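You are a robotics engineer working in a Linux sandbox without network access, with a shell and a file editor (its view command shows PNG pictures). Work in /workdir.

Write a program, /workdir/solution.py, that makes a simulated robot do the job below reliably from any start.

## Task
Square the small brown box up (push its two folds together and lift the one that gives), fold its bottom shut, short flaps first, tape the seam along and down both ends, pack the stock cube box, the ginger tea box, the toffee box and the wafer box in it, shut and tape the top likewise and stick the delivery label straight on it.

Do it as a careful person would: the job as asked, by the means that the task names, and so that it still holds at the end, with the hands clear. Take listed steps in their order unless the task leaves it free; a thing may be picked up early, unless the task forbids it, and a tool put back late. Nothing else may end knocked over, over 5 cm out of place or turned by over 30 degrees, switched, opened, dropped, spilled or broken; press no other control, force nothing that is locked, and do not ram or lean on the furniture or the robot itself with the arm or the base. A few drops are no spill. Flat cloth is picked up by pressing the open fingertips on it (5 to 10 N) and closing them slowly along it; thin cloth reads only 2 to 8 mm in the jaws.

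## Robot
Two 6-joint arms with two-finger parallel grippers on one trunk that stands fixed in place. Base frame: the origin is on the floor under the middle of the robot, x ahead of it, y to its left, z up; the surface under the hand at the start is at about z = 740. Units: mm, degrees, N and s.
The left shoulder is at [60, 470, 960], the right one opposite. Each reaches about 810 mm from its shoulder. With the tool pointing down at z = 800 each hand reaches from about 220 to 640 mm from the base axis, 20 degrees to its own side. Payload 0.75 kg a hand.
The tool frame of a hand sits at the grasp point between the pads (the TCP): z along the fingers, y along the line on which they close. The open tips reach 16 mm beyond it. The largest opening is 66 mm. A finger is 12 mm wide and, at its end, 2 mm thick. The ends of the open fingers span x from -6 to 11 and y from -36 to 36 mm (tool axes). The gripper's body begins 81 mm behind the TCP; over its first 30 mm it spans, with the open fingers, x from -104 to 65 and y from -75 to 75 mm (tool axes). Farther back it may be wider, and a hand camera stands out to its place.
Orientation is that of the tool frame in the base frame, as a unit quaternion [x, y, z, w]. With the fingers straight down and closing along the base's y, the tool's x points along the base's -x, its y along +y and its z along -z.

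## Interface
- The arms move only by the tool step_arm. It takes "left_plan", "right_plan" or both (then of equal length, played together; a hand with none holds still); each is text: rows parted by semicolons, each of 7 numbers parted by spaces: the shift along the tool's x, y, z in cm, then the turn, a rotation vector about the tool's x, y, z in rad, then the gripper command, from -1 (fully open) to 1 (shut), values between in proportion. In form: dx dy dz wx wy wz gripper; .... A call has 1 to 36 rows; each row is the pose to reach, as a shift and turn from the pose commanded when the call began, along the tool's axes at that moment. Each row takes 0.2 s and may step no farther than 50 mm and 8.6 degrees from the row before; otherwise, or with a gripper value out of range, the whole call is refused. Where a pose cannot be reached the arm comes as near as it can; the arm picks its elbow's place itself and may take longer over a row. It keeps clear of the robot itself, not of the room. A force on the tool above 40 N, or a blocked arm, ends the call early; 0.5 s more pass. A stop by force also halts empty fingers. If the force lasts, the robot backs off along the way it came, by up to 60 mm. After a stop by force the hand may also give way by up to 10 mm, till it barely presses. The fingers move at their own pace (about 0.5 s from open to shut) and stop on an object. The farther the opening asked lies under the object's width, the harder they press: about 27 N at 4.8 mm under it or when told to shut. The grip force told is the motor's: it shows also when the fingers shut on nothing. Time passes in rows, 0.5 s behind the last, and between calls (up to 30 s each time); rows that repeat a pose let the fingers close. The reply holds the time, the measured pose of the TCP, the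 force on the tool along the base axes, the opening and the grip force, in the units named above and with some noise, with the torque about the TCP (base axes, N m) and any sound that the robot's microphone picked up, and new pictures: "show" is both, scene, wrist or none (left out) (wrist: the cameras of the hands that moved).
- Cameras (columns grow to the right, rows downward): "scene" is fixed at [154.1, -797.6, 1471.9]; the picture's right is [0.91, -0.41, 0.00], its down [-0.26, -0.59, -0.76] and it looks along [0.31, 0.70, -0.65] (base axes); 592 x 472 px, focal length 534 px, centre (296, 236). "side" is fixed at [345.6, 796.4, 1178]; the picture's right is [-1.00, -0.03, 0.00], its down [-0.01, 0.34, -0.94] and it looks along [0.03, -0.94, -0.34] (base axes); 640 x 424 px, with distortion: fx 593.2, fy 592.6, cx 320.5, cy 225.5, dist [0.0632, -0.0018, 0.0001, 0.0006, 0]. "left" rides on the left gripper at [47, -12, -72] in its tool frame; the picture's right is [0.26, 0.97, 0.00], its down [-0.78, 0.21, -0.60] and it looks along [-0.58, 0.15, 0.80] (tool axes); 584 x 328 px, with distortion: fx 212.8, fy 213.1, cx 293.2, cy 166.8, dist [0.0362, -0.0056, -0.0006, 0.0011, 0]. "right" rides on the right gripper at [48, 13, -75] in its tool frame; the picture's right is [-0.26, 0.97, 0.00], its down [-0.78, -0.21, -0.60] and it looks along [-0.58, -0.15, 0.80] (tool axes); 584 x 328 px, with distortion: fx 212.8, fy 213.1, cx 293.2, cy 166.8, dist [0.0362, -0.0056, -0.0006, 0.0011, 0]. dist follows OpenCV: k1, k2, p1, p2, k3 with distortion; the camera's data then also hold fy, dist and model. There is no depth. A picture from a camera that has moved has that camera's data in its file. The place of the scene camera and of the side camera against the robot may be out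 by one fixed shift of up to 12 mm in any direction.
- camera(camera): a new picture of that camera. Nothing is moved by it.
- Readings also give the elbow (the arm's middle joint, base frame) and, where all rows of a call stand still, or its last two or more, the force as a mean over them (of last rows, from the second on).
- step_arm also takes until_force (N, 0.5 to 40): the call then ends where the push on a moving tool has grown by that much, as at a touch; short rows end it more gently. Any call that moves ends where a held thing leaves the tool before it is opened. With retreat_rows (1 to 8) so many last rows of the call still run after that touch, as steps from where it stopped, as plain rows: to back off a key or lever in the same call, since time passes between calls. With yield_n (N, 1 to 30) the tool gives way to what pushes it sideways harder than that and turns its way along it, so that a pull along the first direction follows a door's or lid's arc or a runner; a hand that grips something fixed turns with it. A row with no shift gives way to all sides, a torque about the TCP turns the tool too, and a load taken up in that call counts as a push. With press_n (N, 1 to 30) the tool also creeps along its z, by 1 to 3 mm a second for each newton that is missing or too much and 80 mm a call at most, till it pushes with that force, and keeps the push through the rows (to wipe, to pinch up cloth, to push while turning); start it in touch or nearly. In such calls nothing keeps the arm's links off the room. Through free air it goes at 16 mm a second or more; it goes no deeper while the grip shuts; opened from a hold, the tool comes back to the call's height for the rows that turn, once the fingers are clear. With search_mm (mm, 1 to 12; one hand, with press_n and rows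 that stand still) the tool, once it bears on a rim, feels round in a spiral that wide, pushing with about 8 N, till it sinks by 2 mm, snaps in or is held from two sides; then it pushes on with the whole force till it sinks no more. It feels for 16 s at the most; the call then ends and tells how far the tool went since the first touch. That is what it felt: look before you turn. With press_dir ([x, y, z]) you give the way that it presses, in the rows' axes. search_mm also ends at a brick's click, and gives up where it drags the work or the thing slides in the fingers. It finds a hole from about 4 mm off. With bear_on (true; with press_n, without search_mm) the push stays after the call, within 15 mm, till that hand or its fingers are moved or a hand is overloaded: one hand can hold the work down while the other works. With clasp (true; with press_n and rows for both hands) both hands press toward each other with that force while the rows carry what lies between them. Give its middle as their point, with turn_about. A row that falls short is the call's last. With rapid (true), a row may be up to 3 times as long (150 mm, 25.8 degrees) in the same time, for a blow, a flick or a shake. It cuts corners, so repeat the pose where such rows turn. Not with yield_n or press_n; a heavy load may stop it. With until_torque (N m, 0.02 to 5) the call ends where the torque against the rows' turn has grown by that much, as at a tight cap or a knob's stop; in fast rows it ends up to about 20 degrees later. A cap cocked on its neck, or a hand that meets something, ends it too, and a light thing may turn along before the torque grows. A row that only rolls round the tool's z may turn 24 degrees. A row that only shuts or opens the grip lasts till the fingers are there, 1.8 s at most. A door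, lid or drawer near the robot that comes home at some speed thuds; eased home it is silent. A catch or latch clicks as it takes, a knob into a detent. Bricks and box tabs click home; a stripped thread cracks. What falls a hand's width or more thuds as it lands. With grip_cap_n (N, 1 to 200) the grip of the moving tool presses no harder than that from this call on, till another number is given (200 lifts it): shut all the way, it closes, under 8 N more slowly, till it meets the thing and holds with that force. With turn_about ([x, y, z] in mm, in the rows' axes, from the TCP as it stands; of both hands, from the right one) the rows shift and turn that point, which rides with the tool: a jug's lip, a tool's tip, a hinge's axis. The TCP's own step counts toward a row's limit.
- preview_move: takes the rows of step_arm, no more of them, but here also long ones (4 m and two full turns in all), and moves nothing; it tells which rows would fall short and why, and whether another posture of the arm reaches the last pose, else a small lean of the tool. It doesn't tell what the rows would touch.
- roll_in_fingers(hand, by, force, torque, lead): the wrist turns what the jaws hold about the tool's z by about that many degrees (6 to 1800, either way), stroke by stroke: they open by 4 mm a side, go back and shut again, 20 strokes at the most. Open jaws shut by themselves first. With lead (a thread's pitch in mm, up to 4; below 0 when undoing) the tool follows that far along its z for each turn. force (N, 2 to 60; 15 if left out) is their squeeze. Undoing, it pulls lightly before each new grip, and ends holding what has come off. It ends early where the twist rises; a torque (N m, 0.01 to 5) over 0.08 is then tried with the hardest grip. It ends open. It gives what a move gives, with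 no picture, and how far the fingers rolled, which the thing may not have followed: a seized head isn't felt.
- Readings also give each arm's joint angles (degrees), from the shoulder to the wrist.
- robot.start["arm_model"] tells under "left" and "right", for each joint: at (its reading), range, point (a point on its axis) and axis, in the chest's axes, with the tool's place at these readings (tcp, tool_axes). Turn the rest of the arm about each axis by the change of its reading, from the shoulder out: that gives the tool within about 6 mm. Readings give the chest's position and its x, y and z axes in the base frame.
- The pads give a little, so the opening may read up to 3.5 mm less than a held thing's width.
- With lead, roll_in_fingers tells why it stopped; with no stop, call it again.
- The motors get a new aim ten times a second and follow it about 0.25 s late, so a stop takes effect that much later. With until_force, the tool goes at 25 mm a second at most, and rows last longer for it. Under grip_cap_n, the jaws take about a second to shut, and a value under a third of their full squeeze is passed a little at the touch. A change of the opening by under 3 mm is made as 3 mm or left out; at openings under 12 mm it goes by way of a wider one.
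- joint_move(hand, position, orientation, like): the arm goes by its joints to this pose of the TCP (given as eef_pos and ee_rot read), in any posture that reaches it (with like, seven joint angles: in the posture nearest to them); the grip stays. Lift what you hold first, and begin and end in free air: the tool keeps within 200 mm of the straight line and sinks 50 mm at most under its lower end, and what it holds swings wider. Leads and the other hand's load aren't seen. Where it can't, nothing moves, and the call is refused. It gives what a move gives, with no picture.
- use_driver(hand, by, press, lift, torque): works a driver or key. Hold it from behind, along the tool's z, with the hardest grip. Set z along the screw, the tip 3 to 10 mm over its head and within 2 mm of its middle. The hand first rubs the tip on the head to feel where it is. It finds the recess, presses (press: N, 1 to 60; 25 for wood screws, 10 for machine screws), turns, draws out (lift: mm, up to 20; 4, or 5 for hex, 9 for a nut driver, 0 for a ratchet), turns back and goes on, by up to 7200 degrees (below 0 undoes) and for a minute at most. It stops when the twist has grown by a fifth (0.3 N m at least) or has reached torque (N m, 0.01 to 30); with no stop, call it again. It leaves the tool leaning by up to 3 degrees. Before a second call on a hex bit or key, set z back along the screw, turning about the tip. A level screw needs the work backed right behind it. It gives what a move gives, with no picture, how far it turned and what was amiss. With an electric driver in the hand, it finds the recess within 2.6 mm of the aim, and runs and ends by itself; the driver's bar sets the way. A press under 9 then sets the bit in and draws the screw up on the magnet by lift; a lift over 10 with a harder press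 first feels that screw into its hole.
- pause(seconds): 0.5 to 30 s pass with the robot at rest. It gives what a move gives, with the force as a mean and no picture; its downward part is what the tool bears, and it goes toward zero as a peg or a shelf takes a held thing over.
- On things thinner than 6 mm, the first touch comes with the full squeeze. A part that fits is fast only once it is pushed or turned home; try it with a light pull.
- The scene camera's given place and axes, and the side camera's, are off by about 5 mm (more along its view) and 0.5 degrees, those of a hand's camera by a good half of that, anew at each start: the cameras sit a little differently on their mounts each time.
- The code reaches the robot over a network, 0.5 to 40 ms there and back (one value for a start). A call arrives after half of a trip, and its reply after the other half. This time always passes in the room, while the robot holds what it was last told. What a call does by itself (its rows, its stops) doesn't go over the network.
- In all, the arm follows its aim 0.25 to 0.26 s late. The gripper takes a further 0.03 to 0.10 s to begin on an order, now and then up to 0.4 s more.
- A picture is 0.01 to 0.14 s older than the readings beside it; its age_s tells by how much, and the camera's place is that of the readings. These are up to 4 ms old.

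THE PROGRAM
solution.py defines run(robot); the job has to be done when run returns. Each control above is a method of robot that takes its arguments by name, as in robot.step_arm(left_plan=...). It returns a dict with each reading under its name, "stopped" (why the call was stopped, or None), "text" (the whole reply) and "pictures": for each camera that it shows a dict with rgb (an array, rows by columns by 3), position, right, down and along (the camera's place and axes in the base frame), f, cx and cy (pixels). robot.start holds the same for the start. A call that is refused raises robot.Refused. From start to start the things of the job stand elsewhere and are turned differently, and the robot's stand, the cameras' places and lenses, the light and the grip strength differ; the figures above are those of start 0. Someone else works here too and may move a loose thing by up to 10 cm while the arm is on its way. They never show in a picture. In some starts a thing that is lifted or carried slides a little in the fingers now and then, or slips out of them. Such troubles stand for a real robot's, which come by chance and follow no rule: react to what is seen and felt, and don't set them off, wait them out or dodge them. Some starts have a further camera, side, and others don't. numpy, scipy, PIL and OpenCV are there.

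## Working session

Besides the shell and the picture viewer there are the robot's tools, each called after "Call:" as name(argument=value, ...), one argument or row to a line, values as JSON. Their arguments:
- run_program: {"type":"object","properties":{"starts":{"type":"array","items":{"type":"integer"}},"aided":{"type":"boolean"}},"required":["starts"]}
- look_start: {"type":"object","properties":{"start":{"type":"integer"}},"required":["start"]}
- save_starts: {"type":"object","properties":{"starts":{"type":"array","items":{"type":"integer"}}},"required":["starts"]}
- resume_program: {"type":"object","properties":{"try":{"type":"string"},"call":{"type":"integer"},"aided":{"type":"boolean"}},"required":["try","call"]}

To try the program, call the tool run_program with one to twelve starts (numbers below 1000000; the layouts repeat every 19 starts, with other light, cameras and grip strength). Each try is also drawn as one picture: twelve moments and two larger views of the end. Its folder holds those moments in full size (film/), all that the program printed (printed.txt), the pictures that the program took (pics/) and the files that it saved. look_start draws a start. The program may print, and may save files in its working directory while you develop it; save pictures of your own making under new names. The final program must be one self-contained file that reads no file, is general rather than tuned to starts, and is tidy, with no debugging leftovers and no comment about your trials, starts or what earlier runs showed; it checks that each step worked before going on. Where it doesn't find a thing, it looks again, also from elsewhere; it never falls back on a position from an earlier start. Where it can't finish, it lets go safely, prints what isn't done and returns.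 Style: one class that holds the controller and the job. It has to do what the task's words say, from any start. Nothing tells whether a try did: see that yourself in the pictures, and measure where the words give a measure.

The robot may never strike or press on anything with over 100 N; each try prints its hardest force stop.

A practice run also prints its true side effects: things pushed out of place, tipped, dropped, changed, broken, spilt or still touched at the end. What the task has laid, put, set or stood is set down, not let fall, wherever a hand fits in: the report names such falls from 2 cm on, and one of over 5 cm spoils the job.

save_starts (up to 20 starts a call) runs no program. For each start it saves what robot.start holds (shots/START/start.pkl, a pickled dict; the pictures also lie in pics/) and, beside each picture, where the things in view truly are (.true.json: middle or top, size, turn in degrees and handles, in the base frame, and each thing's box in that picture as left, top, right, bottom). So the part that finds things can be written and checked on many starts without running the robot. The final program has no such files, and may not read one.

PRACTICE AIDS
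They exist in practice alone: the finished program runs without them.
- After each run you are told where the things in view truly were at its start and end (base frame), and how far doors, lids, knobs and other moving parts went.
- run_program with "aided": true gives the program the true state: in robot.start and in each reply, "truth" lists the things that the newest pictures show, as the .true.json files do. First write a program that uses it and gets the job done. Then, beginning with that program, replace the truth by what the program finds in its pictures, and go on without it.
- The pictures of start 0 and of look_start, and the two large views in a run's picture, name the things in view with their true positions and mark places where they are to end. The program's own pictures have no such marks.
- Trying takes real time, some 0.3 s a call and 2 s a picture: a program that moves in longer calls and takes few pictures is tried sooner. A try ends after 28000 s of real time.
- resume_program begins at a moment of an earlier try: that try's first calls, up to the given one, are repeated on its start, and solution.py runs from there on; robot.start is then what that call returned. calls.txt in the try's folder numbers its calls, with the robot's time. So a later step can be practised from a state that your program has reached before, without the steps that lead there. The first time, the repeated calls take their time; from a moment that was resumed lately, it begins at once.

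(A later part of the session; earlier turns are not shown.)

```bash
cd /workdir && ls && wc -l src/*.py dev/*.py && cat mk2.sh mk.sh
```

```text
dev
exp
mk.sh
mk2.sh
pics
runs
shots
solution.py
src
src_old
start0
tools
view
  205 src/a_geom.py
   33 src/b_box.py
   97 src/b_see.py
   86 src/b_things.py
  113 src/b_ways.py
  280 src/c_ctrl.py
  109 src/d_look.py
  119 src/e_find.py
   58 dev/base0.py
  147 dev/base1.py
  123 dev/dev.py
   80 dev/lib0.py
 1450 total
#!/bin/bash
cd /workdir; ./mk.sh src/[a-y]_*.py dev/dev.py "$@"
#!/bin/bash
cat "$@" > /workdir/solution.py && python3 -m py_compile /workdir/solution.py && rm -rf /workdir/__pycache__
```

```bash
cd /workdir && cat src/a_geom.py src/b_box.py
```

```text
"""Squares a flat carton, tapes its bottom, packs four small boxes, tapes its top and labels it.

Lengths are in mm, angles in degrees (joint angles in radians), poses are 4 x 4 matrices.
"""
import itertools
import math
import re
from functools import partial

import cv2
import numpy as np
from scipy.ndimage import map_coordinates
from scipy.spatial.transform import Rotation

EX, EY, UP = np.eye(3)
TABLE = 740.0


# ------------------------------------------------------------------ geometry

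def unit(v):
    return np.asarray(v, float) / np.linalg.norm(v, axis=-1, keepdims=True)


def sin(deg):
    return np.sin(np.radians(deg))


def cos(deg):
    return np.cos(np.radians(deg))


def heading(v):
    return math.degrees(math.atan2(v[1], v[0]))


def wrap(deg, period=360):
    return (deg + period / 2) % period - period / 2


def rot(axis, deg):
    return cv2.Rodrigues(unit(axis) * math.radians(deg))[0]


def rotvec(R):
    return Rotation.from_matrix(R).as_rotvec()


def pose(p=(0, 0, 0), R=np.eye(3)):
    T = np.eye(4)
    T[:3, :3], T[:3, 3] = R, p
    return T


def inv(T):
    return pose(-T[:3, :3].T @ T[:3, 3], T[:3, :3].T)


def apply(T, points):
    return np.asarray(points, float) @ T[:3, :3].T + T[:3, 3]


def axes(z, x=None, y=None):
    """The rotation with this z axis whose x (or y) axis lies nearest to the one given."""
    z = unit(z)
    y = unit(np.cross(z, np.cross(y, z) if x is None else x))
    return np.column_stack([np.cross(y, z), y, z])


def shifted(T, d):
    return pose(T[:3, 3] + d, T[:3, :3])


def back(T, mm):
    return shifted(T, -mm * T[:3, 2])


def about(point, axis, deg):
    return pose(point, rot(axis, deg)) @ pose(-np.asarray(point, float))


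def between(A, B, share):
    turn = cv2.Rodrigues(share * rotvec(A[:3, :3].T @ B[:3, :3]))[0]
    return pose(A[:3, 3] + share * (B[:3, 3] - A[:3, 3]), A[:3, :3] @ turn)


def apart(A, B):
    """Distance and angle between two poses."""
    c = (np.sum(A[:3, :3] * B[:3, :3]) - 1) / 2
    return np.linalg.norm(A[:3, 3] - B[:3, 3]), math.degrees(math.acos(max(-1, min(1, c))))


def lean(toward, deg):
    """Straight down, then leant so as to point toward a level direction."""
    return unit(toward) * sin(deg) - UP * cos(deg)


def tip(point, R, y=0):
    """The tool pose that has the end of its fingers, or of the one that stands at y, at this point."""
    return pose(point, R) @ pose([-2.5, -y, -16])


def lying(x, z=TABLE):
    """The pose for x, y and a heading."""
    return pose([x[0], x[1], z], rot(UP, x[2]))


def block(T, low, high):
    """A solid block, as its middle pose and half sizes."""
    return T @ pose(np.add(low, high) / 2), np.abs(np.subtract(high, low)) / 2


def corners(solid):
    return apply(solid[0], np.array(list(itertools.product((-1, 1), repeat=3))) * solid[1])


def block_distance(points, solid):
    d = np.abs(apply(inv(solid[0]), points)) - solid[1]
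    return np.linalg.norm(np.maximum(d, 0), axis=-1) + np.minimum(d.max(-1), 0)


def gap(solid, others):
    """The least distance from a block to some others."""
    grid = np.array(list(itertools.product(np.linspace(-1, 1, 9), np.linspace(-1, 1, 7), (-1, 0, 1))))
    return min((block_distance(apply(solid[0], grid * solid[1]), other).min() for other in others), default=999)


# ------------------------------------------------------------------ the arms

SIDE = {'left': 1, 'right': -1}
OTHER = {'left': 'right', 'right': 'left'}
JOINT_LOW = np.radians([-172, -100, 6, -172, -102, -172])
JOINT_HIGH = np.radians([172, 67, 172, 172, 122, 172])
JOINT_AXIS = (2, 1, 1, 0, 1, 0)
JOINT_SIGN = {h: np.array([-s, 1, 1, -s, 1, -s]) for h, s in SIDE.items()}
SHOULDER = {h: np.array([60, 470 * s, 960.0]) for h, s in SIDE.items()}
LINKS = np.array([[0, 0, 0], [59.55, 0, 300], [200, 0, 0], [100, 0, 0], [199.74, 0, 0], [0, 0, 0]])
FLANGE = np.array([[0, 0, 1.0], [0, 1, 0], [-1, 0, 0]])
DOWN = axes(-UP, y=EY)
OPEN = 66.0
FINGER = np.array([(1 + x * half, y, z) for half, thick, z in ((5, 2, 16), (17, 26, -38), (20, 46, -66))
                   for x in (1, -1) for y in (0, thick)], float)
MOUNT = {'left': pose([46.8, -13.8, -75.4], axes([-.577, .154, .802], x=[.259, .966, 0])),
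         'right': pose([49.6, 12.9, -75.4], axes([-.577, -.154, .802], x=[-.259, .966, 0]))}


def chain(hand, q):
    """For joint angles (..., 6): a point on and the direction of each axis, and the tool's rotation."""
    q = np.asarray(q) * JOINT_SIGN[hand] - [0, 0, math.pi / 2, 0, 0, 0]
    R = np.broadcast_to(np.eye(3), q.shape[:-1] + (3, 3)).copy()
    p = np.broadcast_to(SHOULDER[hand], q.shape[:-1] + (3,))
    points, directions = [], []
    for j, axis in enumerate(JOINT_AXIS):
        points.append(p)
        directions.append(R[..., axis] * JOINT_SIGN[hand][j])
        a, b, c, s = (axis + 1) % 3, (axis + 2) % 3, np.cos(q[..., j, None]), np.sin(q[..., j, None])
        R[..., a], R[..., b] = c * R[..., a] + s * R[..., b], c * R[..., b] - s * R[..., a]
        p = p + R @ LINKS[j]
    return np.stack(points, -2), np.stack(directions, -2), R @ FLANGE


def forward(hand, q):
    points, _, R = chain(hand, q)
    return pose(points[5], R)


def inverse(hand, T):
    """Both elbow-up postures that put the tool at T, joint ends disregarded."""
    R = T[:3, :3] @ FLANGE.T
    wrist = T[:3, 3] - LINKS[4, 0] * R[:, 0] - SHOULDER[hand]
    upper, fore, span = np.linalg.norm(LINKS[1]), 300.0, np.linalg.norm(wrist)
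    if not 20 < span < upper + fore - 1e-6:
        return []
    crank = math.atan2(LINKS[1, 0], LINKS[1, 2])
    q0 = math.atan2(wrist[1], wrist[0])
    q1 = math.acos(wrist[2] / span) - crank - math.acos((upper ** 2 + span ** 2 - fore ** 2) / (2 * upper * span))
    q2 = math.pi + crank - math.acos((upper ** 2 + fore ** 2 - span ** 2) / (2 * upper * fore))
    M = (rot(UP, math.degrees(q0)) @ rot(EY, math.degrees(q1 + q2) - 90)).T @ R
    return [JOINT_SIGN[hand] * [q0, q1, q2, math.atan2(s * M[1, 0], -s * M[2, 0]),
                                s * math.acos(max(-1, min(1, M[0, 0]))), math.atan2(s * M[0, 1], s * M[0, 2])]
            for s in (1, -1)]


def lag(hand, q, way, load):
    """How far the soft joints rest from their aim: sag under weight, and friction against their last way."""
    points, directions, R = chain(hand, q)
    torque = np.zeros(6)
    for joints, at, weight in ((2, points[2], 10), (3, points[4], 5), (6, points[5] + R @ [-17, 0, -100], 8.4),
                               (6, points[5] + R @ load[:3], load[3])):
        torque[:joints] -= weight * np.sum(directions * np.cross(at - points, UP), 1)[:joints] / 1000
    sag = torque * [0, .15, .09, .45, .3, 0] + [0, .3, 0, 0, 0, 0]
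    rub = np.array([.15, .52 + .055 * torque[1], .38, .13, .17, .13])
    return np.radians(sag - way * rub)


def hand_balls(hand, opening):
    """Balls (x, y, z, radius in the tool frame) that cover the fingers, the gripper and its cameras."""
    finger = [(0, 2, 12, 4), (0, 4, 0, 8), (-7, 7, -15, 9), (7, 7, -15, 9), (-13, 11, -33, 12), (13, 11, -33, 12),
              (-12, 14, -55, 15), (12, 14, -55, 15), (0, 16, -72, 20)]
    balls = [(x, s * (opening / 2 + y), z, r) for x, y, z, r in finger for s in (1, -1)]
    balls += [(x, y, -92, 19) for x in (-12, 12) for y in (-58, -30, 0, 30, 58)]
    balls += [(53, -13 * SIDE[hand], -72, 14), (50, -13 * SIDE[hand], -90, 14), (-85, 0, -120, 30),
              (-45, 0, -115, 22), (0, 0, -125, 33), (0, 0, -160, 30), (0, 0, -200, 35)]
    return np.array(balls, float)


# ------------------------------------------------------------------ the box

FAR, LEFT, NEAR, RIGHT = range(4)
OVER = pose(R=rot(EY, 180))
BOX_HEIGHT = {'inverted': 866.3, 'upright': 792.5}
TOP = 53.5


def hinge(side, angle=0.0, skew=0.0):
    """An upper flap in the frame of the standing box: x inward, y along its crease, z along the flap."""
    x, y, z = rot(UP, 90 * side) @ ([76.75, 0, 51] if side % 2 else [111.75, 0, 47])
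    turn = 180 + 90 * side - (0 if side % 2 else skew)
    return pose([x + y * sin(skew), y * cos(skew), z], rot(UP, turn) @ rot(EY, angle))


def box_pose(stance, x):
    """The frame of the squared box: in its middle, x along the seam, z through the end that is worked on."""
    if stance == 'tube':
        return lying(x, TABLE + 1.75 + 76.75 * cos(x[3])) @ pose(R=axes(-EX, y=-UP))
    return lying(x, BOX_HEIGHT[stance])


def box_solids(stance, x):
    """Walls and flaps of the squared box. x: its place and heading, its skew, and how far its flaps are folded."""
    B, solids = box_pose(stance, x), []
    for side in range(4):
        half = 110 if side % 2 else 74
        wall = B @ hinge(side, 0, x[3])
        below = (51 if side % 2 else 47) * 2 + (3 if stance == 'upright' else 76)
        solids.append(block(wall, [-1.75, -half - 1, -below], [1.75, half + 1, 0]))
        solids.append(block(wall @ pose(R=rot(EY, x[4 + side])), [-1.75, -half, 0], [1.75, half, 76]))
    return solids
```

```bash
cd /workdir && cat src/b_things.py src/b_ways.py
```

```text
# ------------------------------------------------------------------ the things
# A thing is known by a vector x that begins with its place on the table and its heading.
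# Its model is a dict from looks (see evidence) to convex shapes, each given by its corners.

CARD = 'card tape/yellow green red blue'
GOODS = {'stock cube box': ('yellow', (75, 48, 30)), 'ginger tea box': ('green', (80, 52, 40)),
         'toffee box': ('red', (78, 50, 32)), 'wafer box': ('blue', (80, 54, 38))}
FACES = ([0, 1, 2], [0, 2, 1], [1, 2, 0])
GUN_HEIGHT, FEEDER_HEIGHT = 769, 815.3
ROLLER = np.array([141, -49, 0.])
GUN_GRIP = tip([-34, -18, -18], axes(lean(EX, 19), y=-EY))
GUN_BALLS = np.array([(35, 11, 0, 58), (95, -25, 0, 36), (135, -42, 0, 32), (-70, -18, -5, 24), (-105, -18, -5, 24),
                      (-138, -18, -5, 24)], float)


def flat_model(x):
    """The flat carton about its middle: x from its left fold to its right one, y toward its top flaps."""
    sheets = [(-184, 7, -35, 12, 124), (-33, 12.5, 183, 12.5, 128), (-184, 1, 34, 1, 128), (36, 1, 184, 4, 124)]
    shapes = [apply(lying(x), [(u, s * half, z) for u, z in ((left, low), (right, high)) for s in (1, -1)])
              for left, low, right, high, half in sheets]
    return {CARD: shapes + [corners(block(lying(x), [-183, -123, 4], [183, 123, 7]))]}


def flat_solids(x):
    return [block(lying(x), [-185, -128, 0], [185, 128, 13])]


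def goods_solids(name, x):
    """One of the goods; x[3] tells on which face it lies."""
    half = np.array(GOODS[name][1])[FACES[round(x[3])]] / 2
    return [(lying(x, TABLE + half[2]), half)]


def goods_look(name):
    others = [colour for colour, _ in GOODS.values() if colour != GOODS[name][0]]
    return GOODS[name][0] + '/white ' + ' '.join(others)


def gun_model(G):
    """The tape gun: x from its handle to its roller, z along the axis of the roll."""
    def disc(radius, low, high):
        return apply(G, [(36 + radius * cos(a), 9.5 + radius * sin(a), z) for a in range(0, 360, 15) for z in (low, high)])
    handle = [(x, -18 + s * y, t * z) for x in (-152.5, -23) for y, z in ((11, 11), (7, 16))
              for s in (1, -1) for t in (1, -1)]
    return {'tape red/card white': [disc(54.3, -24, 24)], 'red/white': [disc(37, 25, 26), apply(G, handle)]}


def gun_solids(x):
    G = lying(x, GUN_HEIGHT)
    roll = [block(G @ pose([36, 10, 0], rot(UP, a)), [-50, -27, -29], [50, 27, 29]) for a in (0, 60, 120)]
    return roll + [block(G, [-154, -30, -29], [-20, -6, 16]), block(G, [80, -62, -29], [154, 10, 27])]


def label_solid(L):
    return block(L, [-57, -38, 0], [57, 38, 0])


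def feeder_solids(x):
    return [block(lying(x, FEEDER_HEIGHT), [-33, -60, -75], [85, 60, -1]), label_solid(lying(x, FEEDER_HEIGHT))]


def leaflet_solids(x, depth=150):
    return [block(lying(x) @ pose(R=rot(EY, 25)), [0, -212, 0], [depth, 212, 300])]


def thing(solids, look, height, distance, slant, model=None, extras=()):
    """How to see a thing: at what height to aim, from how far, how slanted, and the spread of its further numbers."""
    return dict(solids=solids, look=look, height=height, distance=distance, slant=slant, spread=[40, 40, 20, *extras],
                model=model or (lambda x: {look: [corners(solid) for solid in solids(x)]}))


THINGS = {
    'flat': thing(flat_solids, CARD, 750, (330, 450), (0, 35), flat_model),
    'tube': thing(partial(box_solids, 'tube'), CARD, 820, (340, 480), (25, 55), extras=[20, 2, 2, 2, 2]),
    'inverted': thing(partial(box_solids, 'inverted'), CARD, 870, (380, 480), (45, 65), extras=[4, 15, 15, 15, 15]),
    'upright': thing(partial(box_solids, 'upright'), CARD, 820, (340, 460), (40, 60), extras=[1, 15, 15, 15, 15]),
    'tape gun': thing(gun_solids, 'tape/', 780, (200, 290), (0, 30), lambda x: gun_model(lying(x, GUN_HEIGHT))),
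    'feeder': thing(feeder_solids, 'white/', FEEDER_HEIGHT, (180, 280), (0, 40),
                    lambda x: {'white/': [corners(feeder_solids(x)[1])]}),
    'label': thing(lambda x: [label_solid(lying(x, BOX_HEIGHT['upright'] + TOP + 1))], 'white/', 846, (190, 290), (0, 45)),
    'leaflet': thing(leaflet_solids, 'white/', 800, (400, 500), (20, 60),
                     lambda x: {'white/card tape grey': [corners(leaflet_solids(x, 0)[0])]}),
    **{name: thing(partial(goods_solids, name), goods_look(name), 765, (190, 290), (0, 30), extras=[.01])
       for name in GOODS}}
STANCES = ('flat', 'tube', 'inverted', 'upright')

# ------------------------------------------------------------------ how the hands do each thing

def squaring_stop(x, y, slant, side):
    """The shut left hand at the flat carton's left fold: above, down, pushing, giving way as the wall rises, off."""
    F = lying(x) @ pose([-185, 0, 0])
    steps = [(-10, 55, slant), (-10, -2.5, slant), (10, -2.5, slant), (32, 10, 36), (51, 25, 43), (20, 32, 43), (-70, 125, 43)]
    return [F @ tip([u, y, z], axes(lean(EX, a), x=side * EY)) for u, z, a in steps]


def squaring_lift(x, y, side):
    """The open right hand: one pad pushes the right fold and lifts it, then both tips bend the tube past square."""
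    def arc(angle, pivot, radius, height=0.0):
        return pivot + radius * cos(angle), height + (radius - height) * sin(angle)
    steps = [(379, 70), (379, 3), (360, 3.5), *[arc(a, 210, 150, 3.5) for a in (6, 12, 20, 30)],
             arc(45, 213, 150, 3.5), arc(60, 213, 150, 3.5), arc(75, 242, 148), arc(90, 268, 146), arc(90, 270, 140),
             arc(105, 272, 139), arc(120, 274, 140), arc(135, 276, 142),
             *[arc(a, 275, 152) for a in (125, 113, 101, 90)], (300, 160), (320, 215)]
    F = lying(x) @ pose([-185, 0, 0])
    return [F @ tip([u, y, z], axes(lean(-EX, 6), y=side * EX), 33 * side) for u, z in steps]


def squared(x):
    """The tube that squaring makes of a flat carton."""
    return np.r_[apply(lying(x), [9, 0, 0])[:2], x[2] + 90, 11, np.zeros(4)]


def standing_up(x, B, along, slant, side):
    """A pinch on the upper one of the tube's bottom flaps, and the way that stands the tube at B by it."""
    L, flap = box_pose('tube', x), hinge(RIGHT, 0, x[3]) @ pose([0, along, 30])
    lifting, hanging = (flap @ pose(R=rot(EY, a)) @ tip([0, 0, 0], axes(lean(-EY, slant), y=side * EX)) for a in (-18, 0))
    way = [(L, 880, 0), (between(L, B, .4), 935, .5), (B, 925, 1), (B, B[2, 3], 1)]
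    way = [pose([*T[:2, 3], z], T[:3, :3]) @ between(lifting, hanging, share) for T, z, share in way]
    return [back(L @ lifting, 65), L @ lifting, *way, back(way[-1], 80)]


def folding(B, crease, along, side, short):
    """The shut hand folds a flap by bearing on its edge with the fingers' flank; a short one far past level."""
    steps = [(a, 36, sink, 77) for a, sink in ((0, -40), (0, -4), (3, 8), (15, 8), (30, 6), (45, 5), (60, 4))]
    steps += [(76, 18, 3, 76)] + ([(92, 5, 2, 72), (112, 5, 2, 68), (130, 5, 2, 66)] if short else [(91, -15, 8, 74)])
    poses = []
    for angle, tilt, sink, radius in steps:
        point = rot(EY, angle) @ [0, along, radius] - rot(EY, max(angle, tilt + 23)) @ [4.5, 0, 22] - sink * UP
        poses.append(B @ crease @ tip(point, rot(EY, tilt) @ axes(-UP, y=side * EX)))
    return poses


def folding_left(B, crease):
    """The open left hand, nearly level, folds the left flap by its edge and draws back."""
    steps = [(0, 12, -35), (0, 12, -4), (3, 12, 9), (15, 13, 9), (30, 16, 7), (45, 19, 6), (60, 23, 5), (76, 27, 4),
             (92, 31, 4), (76, 27, 4), (60, 23, 5), (50, 20, -20), (25, 30, -55)]
    return [B @ crease @ pose(rot(EY, a) @ [0, 0, 76] - sink * UP, axes(lean(EX, 90 - pitch), x=UP)) @ pose([13.5, 0, 6])
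            for a, pitch, sink in steps]


def holding_short(B):
    """The open right hand holds both short flaps down: a tip on the far one, a flank on the near one."""
    return [B @ tip([x, -36, z], axes(lean(EX, 25), x=EY), 33) for x, z in ((52, 170), (52, 80), (48, 43))]


def holding_long(B, crease, side):
    """The open left hand closes the left flap and ends with a fingertip on each long flap."""
    R = rot(UP, 38) @ axes(lean(-EY, 48), y=side * EX)
    return [B @ tip(apply(crease, rot(EY, a) @ [-3, 5, 56]) + z * UP, R, 33 * side)
            for a, z in ((36, 45), (36, 2), (60, -2), (75, -5), (90, -22))]


def taping(B, x, z, slope):
    """The gun's pose with its roller at x, z on the seam and its length sloping by so many degrees."""
    R = axes(-EY, x=EX * cos(slope) - UP * sin(slope))
    return B @ pose([x, 1, z] - R @ ROLLER, R)


def clasping(hand, B, z, away):
    """An open hand against a long wall, its large camera up."""
    return B @ tip([0, SIDE[hand] * (78.5 + away), z], axes(lean(-SIDE[hand] * EY, 81), x=-UP))


def turning_over(hand, B, E, turn, spread):
    """One hand's part in turning the box over from B to E. It holds with spread fingers, or shut as a pivot."""
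    def at(F, angle, away):
        point, inward = [0, SIDE[hand] * (78.5 + away), -22], -SIDE[hand] * EY
        R = axes(lean(inward, 90 - 9 * cos(angle)), x=UP) if spread else \
            rot(EY, -turn * angle) @ axes(lean(inward, 82), x=rot(EY, turn * (angle - 100)) @ -UP)
        return F @ pose(R=rot(EY, turn * angle)) @ tip(point, R)
    high = [pose([*between(B, E, .5)[:2, 3], 942], between(B, E, k / 12)[:3, :3]) for k in range(13)]
    return [at(B, 0, away) for away in (40, 8, -6.5)] + [at(F, 15 * k, -6.5) for k, F in enumerate(high)] \
        + [at(shifted(E, z * UP), 180, away) for z, away in ((20, -6.5), (0, -6.5), (0, 12), (25, 45))]


def spreading(hand, B):
    """An open hand hooks over a long flap and bends it outward."""
    inward = -SIDE[hand] * EY
    return [B @ tip(apply(hinge(2 - SIDE[hand], a), [0, 0, 77]) + 14 * lean(inward, 68) + 6 * lean(inward, 158) + z * UP,
                    axes(lean(inward, 50), x=-UP))
            for a, z in ((0, 40), (0, 4), (-3, -6), (-20, -6), (-40, -4), (-58, -3), (-35, 5), (-20, 50))]


def raising(hand, B, start):
    """An open hand pushes a long flap that leans outward by start a little past upright."""
    return [B @ tip(apply(hinge(2 - SIDE[hand], a), [-away, 0, 55]), axes(lean(-SIDE[hand] * EY, 70), x=-UP))
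            for a, away in ((start - 5, 30), (start, 4), (0, 4), (22, 4), (-5, 35))]


def packing(B, half, column, row, tilt):
    """The pose of one of the goods as it touches the box's floor, tipped on its inner edge."""
    edge = pose([44.5 * column, row * (68 - 2 * half[1]), -45], rot(EX, row * tilt))
    return B @ edge @ pose([0, row * half[1], half[2]])


def label_grip(turn, pitch=18):
    """The pinch on the label's free end, in the label's frame."""
    return about([-43, 0, 0], EY, pitch - 18) @ tip([-43, 0, 0], rot(UP, turn) @ axes(lean(EX, 72), y=UP))
```

```bash
cd /workdir && cat src/c_ctrl.py
```

```text
BEST, GOOD, WORST = 27, 8, -25


class Trouble(Exception):
    """A step could not be done."""


class Packer:
    """The two arms, what is known of the table, and the job."""

    def __init__(self, robot):
        self.robot = robot
        self.reading = robot.start
        self.random = np.random.default_rng(0)
        # Calibration: joint offsets, shift of the arm's base, pose of the camera on the hand.
        self.offset = {h: np.zeros(6) for h in SIDE}
        self.base = {h: np.zeros(3) for h in SIDE}
        self.mount = dict(MOUNT)
        self.cast = {}
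        # Control: wanted joint readings, their last direction, a correction, and the pose last commanded.
        self.wanted = {h: self.joints(h) for h in SIDE}
        self.way = {h: np.zeros(6) for h in SIDE}
        self.trim = {h: np.zeros(6) for h in SIDE}
        self.load = {h: np.zeros(4) for h in SIDE}
        self.command = {h: forward(h, q - lag(h, q, 0, self.load[h])) for h, q in self.wanted.items()}
        self.opening = {h: OPEN for h in SIDE}
        # The room: each thing's numbers and blocks, balls round what each hand holds, and the hands that are at work.
        self.known = {}
        self.stance = 'flat'
        self.solids = {'stand': [block(pose(), [-200, -800, 700], [175, 800, 836])],
                       'shoulders': [block(pose(p), [-90, -90, -150], [80, 90, 50]) for p in SHOULDER.values()]}
        self.held = {h: np.zeros((0, 4)) for h in SIDE}
        self.holding = {}
        self.busy = set()
        self.heard = ''
        # The job: where the box is shut and where it is filled, where the gun belongs, and what is packed.
        self.bench = self.filling = self.gun_home = None
        self.packed = []

    # -------------------------------------------------------------- where the arms are

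    def joints(self, hand):
        return np.radians(np.delete(self.reading[hand + '_joint angles'], 2))

    def tool(self, hand, q):
        return shifted(forward(hand, q + self.offset[hand]), self.base[hand])

    def at(self, hand):
        return self.tool(hand, self.joints(hand))

    def aim(self, hand):
        return self.tool(hand, self.wanted[hand])

    def postures(self, hand, T):
        found = [q - self.offset[hand] for q in inverse(hand, shifted(T, -self.base[hand]))]
        return [q for q in found if (q > JOINT_LOW).all() and (q < JOINT_HIGH).all()]

    def balls(self, hand, path, opening=None, held=None):
        """Centres (postures x balls x 3) and radii of the balls round an arm, its hand and its load."""
        points, _, R = chain(hand, np.atleast_2d(path) + self.offset[hand])
        points = points + self.base[hand]
        local = np.vstack([hand_balls(hand, self.opening[hand] if opening is None else opening),
                           self.held[hand] if held is None else held])
        share = np.linspace(.15, 1, 6)[:, None]
        fore = points[:, 4:5] + share * (points[:, 2:3] - points[:, 4:5])
        centres = points[:, 5:6] + local[:, :3] @ R.transpose(0, 2, 1)
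        return np.concatenate([centres, fore], 1), np.r_[local[:, 3], [36] * 6]

    def obstacles(self, ignore=()):
        return [solid for name in self.solids if name not in ignore for solid in self.solids[name]]

    def arm_gap(self, hand, path):
        """For each posture, the distance to the other arm."""
        (centres, radii), (theirs, sizes) = self.balls(hand, path), self.balls(OTHER[hand], self.wanted[OTHER[hand]])
        square = (centres ** 2).sum(-1)[..., None] + (theirs[0] ** 2).sum(-1) - 2 * centres @ theirs[0].T
        return ((np.sqrt(np.maximum(square, 0)) - sizes).min(-1) - radii).min(1)

    def clearance(self, hand, path, ignore=(), opening=None):
        """For each posture, the least distance to the table, the things on it and the other arm."""
        centres, radii = self.balls(hand, path, opening)
        room = np.full(centres.shape[:2], 999.0) if 'table' in ignore else centres[..., 2] - TABLE
        for solid in self.obstacles(ignore):
            room = np.minimum(room, block_distance(centres, solid))
        room = (room - radii).min(1)
        return room if 'arm' in ignore else np.minimum(room, self.arm_gap(hand, path) - 15)

    # -------------------------------------------------------------- planning

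    def follow(self, hand, q, poses, counts):
        """The joint path from q along straight lines through poses, or None if the arm cannot follow."""
        path, start = [q], self.tool(hand, q)
        for T, count in zip(poses, counts):
            done, step = 0.0, 1 / count
            while done < 1 - 1e-9:
                found = self.postures(hand, between(start, T, min(1, done + step)))
                found = [f for f in found if np.abs(f - path[-1]).max() < .25]
                if found:
                    path.append(found[0])
                    done, step = done + step, min(2 * step, 1 / count)
                elif step * count > .2:
                    step /= 2
                else:
                    return None
            start = T

    @staticmethod
    def counts(start, poses, mm, deg):
        steps = [apart(A, B) for A, B in zip([start] + poses, poses)]
        return [max(1, math.ceil(max(far / mm, turn / deg))) for far, turn in steps]

    def ways(self, hand, poses):
        """The joint paths, one for each posture of the wrist that can do it, through these poses."""
        counts = self.counts(poses[0], poses[1:], 30, 7)
        paths = [self.follow(hand, q, poses[1:], counts) for q in self.postures(hand, poses[0])]
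        return [p for p in paths if p is not None]

    @staticmethod
    def ease(path):
        """Degrees to spare along a path: to the joint ends, a stretched elbow and a straight wrist."""
        return math.degrees(min((path - JOINT_LOW).min(), (JOINT_HIGH - path).min(), path[:, 2].min() - .4,
                                np.abs(path[:, 4]).min() + .05))

    def rate(self, hand, poses, ignore=(), opening=None):
        """The merit (BEST at most) of the best joint path through poses, and that path."""
        best = (-999, None)
        for path in self.ways(hand, poses):
            ease, room = self.ease(path), self.clearance(hand, path, (*ignore, 'arm'), opening).min()
            merit = min(ease, 15) + min(room, 12) + 4 * min(ease - 4, 0) + 4 * min(room - 1, 0)
            merit -= .3 * np.abs(path[0] - self.wanted[hand]).sum()
            best = max(best, (merit, path), key=lambda r: r[0])
        return best

    @staticmethod
    def best(options, merit):
        """Of options (cost, ...), the one whose merit less its cost is greatest, without its cost; and its merit."""
        score, found = -9999, (None, -999)
        for cost, *option in sorted(options, key=lambda o: o[0]):
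            if score >= BEST - 2 - cost:
                break
            value = merit(*option)
            if value - cost > score:
                score, found = value - cost, (option, value)
        return found

    def choose(self, hand, script, options, ignore=(), opening=None):
        """The poses that a script gives for the best of its options, and their merit."""
        option, merit = self.best(options, lambda *o: self.rate(hand, script(*o), ignore, opening)[0])
        return script(*option), merit

    def route(self, hand, goal, ignore=()):
        """Corners of a joint path to the goal posture that keeps clear of everything."""
        start, scale = self.wanted[hand], np.array([500, 500, 400, 200, 250, 120])
        ends = np.array([start, goal])
        at_ends = self.clearance(hand, ends, ignore)

        def length(a, b):
            return np.linalg.norm((a - b) * scale, axis=-1)

        def free(a, b):
            path = np.linspace(a, b, int(length(a, b) / 12) + 2)
            straight = path[np.abs(path[:, 4]) < .17, 3]
            if len(straight) and np.ptp(straight) > .5:
                return False
            needed = np.minimum((at_ends - 2 + .15 * length(path[:, None], ends)).min(1), 22)
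            return (self.clearance(hand, path, ignore) >= needed).all()

        if free(start, goal):
            return [start, goal]
        trees = [[[start]], [[goal]]]
        for attempt in range(1200):
            mine, theirs = trees[attempt % 2], trees[1 - attempt % 2]
            branch = mine[self.random.integers(len(mine))]
            new = branch[-1] + self.random.uniform(0, .4) * (theirs[0][0] - branch[-1])
            new = new + (self.random.normal(size=6) - [0, 1, .5, 0, 0, 0]) * self.random.uniform(20, 110) / scale
            new = np.clip(new, np.maximum(JOINT_LOW, [-1, -.9, .5, -9, -9, -9]), np.minimum(JOINT_HIGH, [1.8, 9, 2.7, 9, 9, 9]))
            if abs(new[4]) < .2 or not free(branch[-1], new):
                continue
            mine.append(branch + [new])
            nearest = min(theirs, key=lambda b: length(b[-1], new) * self.random.uniform(.6, 1))
            if free(new, nearest[-1]):
                corners = (mine[-1] + nearest[::-1])[::1 - 2 * (attempt % 2)]
                short = [0]
                while short[-1] < len(corners) - 1:
                    short.append(next(k for k in range(len(corners) - 1, short[-1], -1)
                                      if k == short[-1] + 1 or free(corners[short[-1]], corners[k])))
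                return [corners[k] for k in short]
        raise Trouble('the %s arm has no free way' % hand)

    # -------------------------------------------------------------- moving

    def call(self, control, **arguments):
        reply = getattr(self.robot, control)(**arguments)
        if 'clock' in reply:
            self.reading = reply
        self.heard += ''.join(line for line in reply['text'].split('\n') if line.startswith('heard'))
        return reply

    def play(self, paths, **options):
        """Plays joint paths of equal length, aiming past sag and friction."""
        first = 0
        while first < len(next(iter(paths.values()))):
            plans = {hand + '_plan': self.rows(hand, path[first:first + 36]) for hand, path in paths.items()}
            reply = self.call('step_arm', **plans, **options)
            if not reply['stopped'] and 'out of reach' not in reply['text']:
                first += 36
                continue
            for hand in paths:
                self.wanted[hand], self.way[hand], self.trim[hand] = self.joints(hand), np.zeros(6), np.zeros(6)
                self.command[hand] = forward(hand, self.wanted[hand])
            row = re.search(r'row (\d+).*held thing left', reply['text'])
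            if not row or self.holding.keys() & paths.keys():
                raise Trouble('a move ended early: %s' % (reply['stopped'] or 'it was out of reach'))
            first += int(row[1])

    def rows(self, hand, path):
        origin, rows = inv(self.command[hand]), []
        for q in path:
            self.way[hand] = np.clip(self.way[hand] + np.degrees(q - self.wanted[hand]) / .1, -1, 1)
            self.wanted[hand] = q
            self.trim[hand] = self.trim[hand] * (self.trim[hand] * self.way[hand] > 0)
            self.command[hand] = forward(hand, q + self.trim[hand] - lag(hand, q, self.way[hand], self.load[hand]))
            step = origin @ self.command[hand]
            row = [*step[:3, 3] / 10, *rotvec(step[:3, :3]), 1 - 2 * self.opening[hand] / OPEN]
            rows.append(' '.join('%.6f' % v for v in row))
        return ';'.join(rows)

    def move(self, targets, mm=24, deg=5, **options):
        """Moves hands along straight lines, each to a pose or through a list of poses, mm and deg a row."""
        targets = {h: [T] if isinstance(T, np.ndarray) else list(T) for h, T in targets.items()}
        counts = np.max([self.counts(self.aim(h), T, mm, deg) for h, T in targets.items()], 0)
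        paths = {h: [self.wanted[h]] for h in targets}
        for leg, count in enumerate(counts):
            for count in (count, 2 * count, 4 * count):
                legs = {h: self.follow(h, paths[h][-1], [T[leg]], [count]) for h, T in targets.items()}
                if any(p is None for p in legs.values()):
                    raise Trouble('a move is out of reach')
                if len({len(p) for p in legs.values()}) == 1:
                    break
            for hand, path in legs.items():
                paths[hand] += list(path[1:]) + [path[-1]] * (max(map(len, legs.values())) - len(path))
        self.play({h: p[1:] for h, p in paths.items()}, **options)

    def travel(self, hand, goal, ignore=()):
        """Takes an arm round whatever is in its way to a posture, more slowly if it carries something."""
        self.trim[hand] = np.zeros(6)
        stops, path, pace = self.route(hand, goal, ignore), [], .65 if hand in self.holding else 1
        for a, b in zip(stops, stops[1:]):
            poses = [forward(hand, q) for q in np.linspace(a, b, 13)]
            far, turn = 12 * np.max([apart(A, B) for A, B in zip(poses, poses[1:])], 0)
            count = math.ceil(max(far / 36, turn / 6.8, np.abs(a - b).max() / .2, .5) / pace)
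            path += [a + (b - a) * k / count for k in (.3, *range(1, count), count - .3, count)]
        self.play({hand: path + [goal]})

    def park(self, hand):
        rest = pose([300, 450 * SIDE[hand], 1090], rot(EY, -25) @ DOWN)
        postures = [q for roll in range(0, 360, 45) for q in self.postures(hand, rest @ pose(R=rot(UP, roll)))]
        self.travel(hand, min(postures, key=lambda q: np.abs(q - self.wanted[hand]).sum()))

    def reach(self, hand, poses, ignore=()):
        """Travels to the first of some poses, in the posture from which the rest are best followed."""
        merit, path = self.rate(hand, poses, ignore)
        if merit < WORST:
            raise Trouble('the %s hand cannot get at its work' % hand)
        if OTHER[hand] not in self.busy and self.arm_gap(hand, path).min() < 50:
            self.park(OTHER[hand])
        self.travel(hand, path[0])

    def settle(self, *hands):
        """Makes up for what friction still holds the joints back."""
        for hand in hands:
            error = self.wanted[hand] - self.joints(hand)
            self.trim[hand] = self.trim[hand] + np.where(error * self.way[hand] > 0, error, 0)
        self.play({h: [self.wanted[h]] for h in hands})

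    def jaws(self, hand, opening, **options):
        self.opening[hand] = opening
        self.play({hand: [self.wanted[hand]] * 2}, **options)
        return self.reading[hand + '_width']
```

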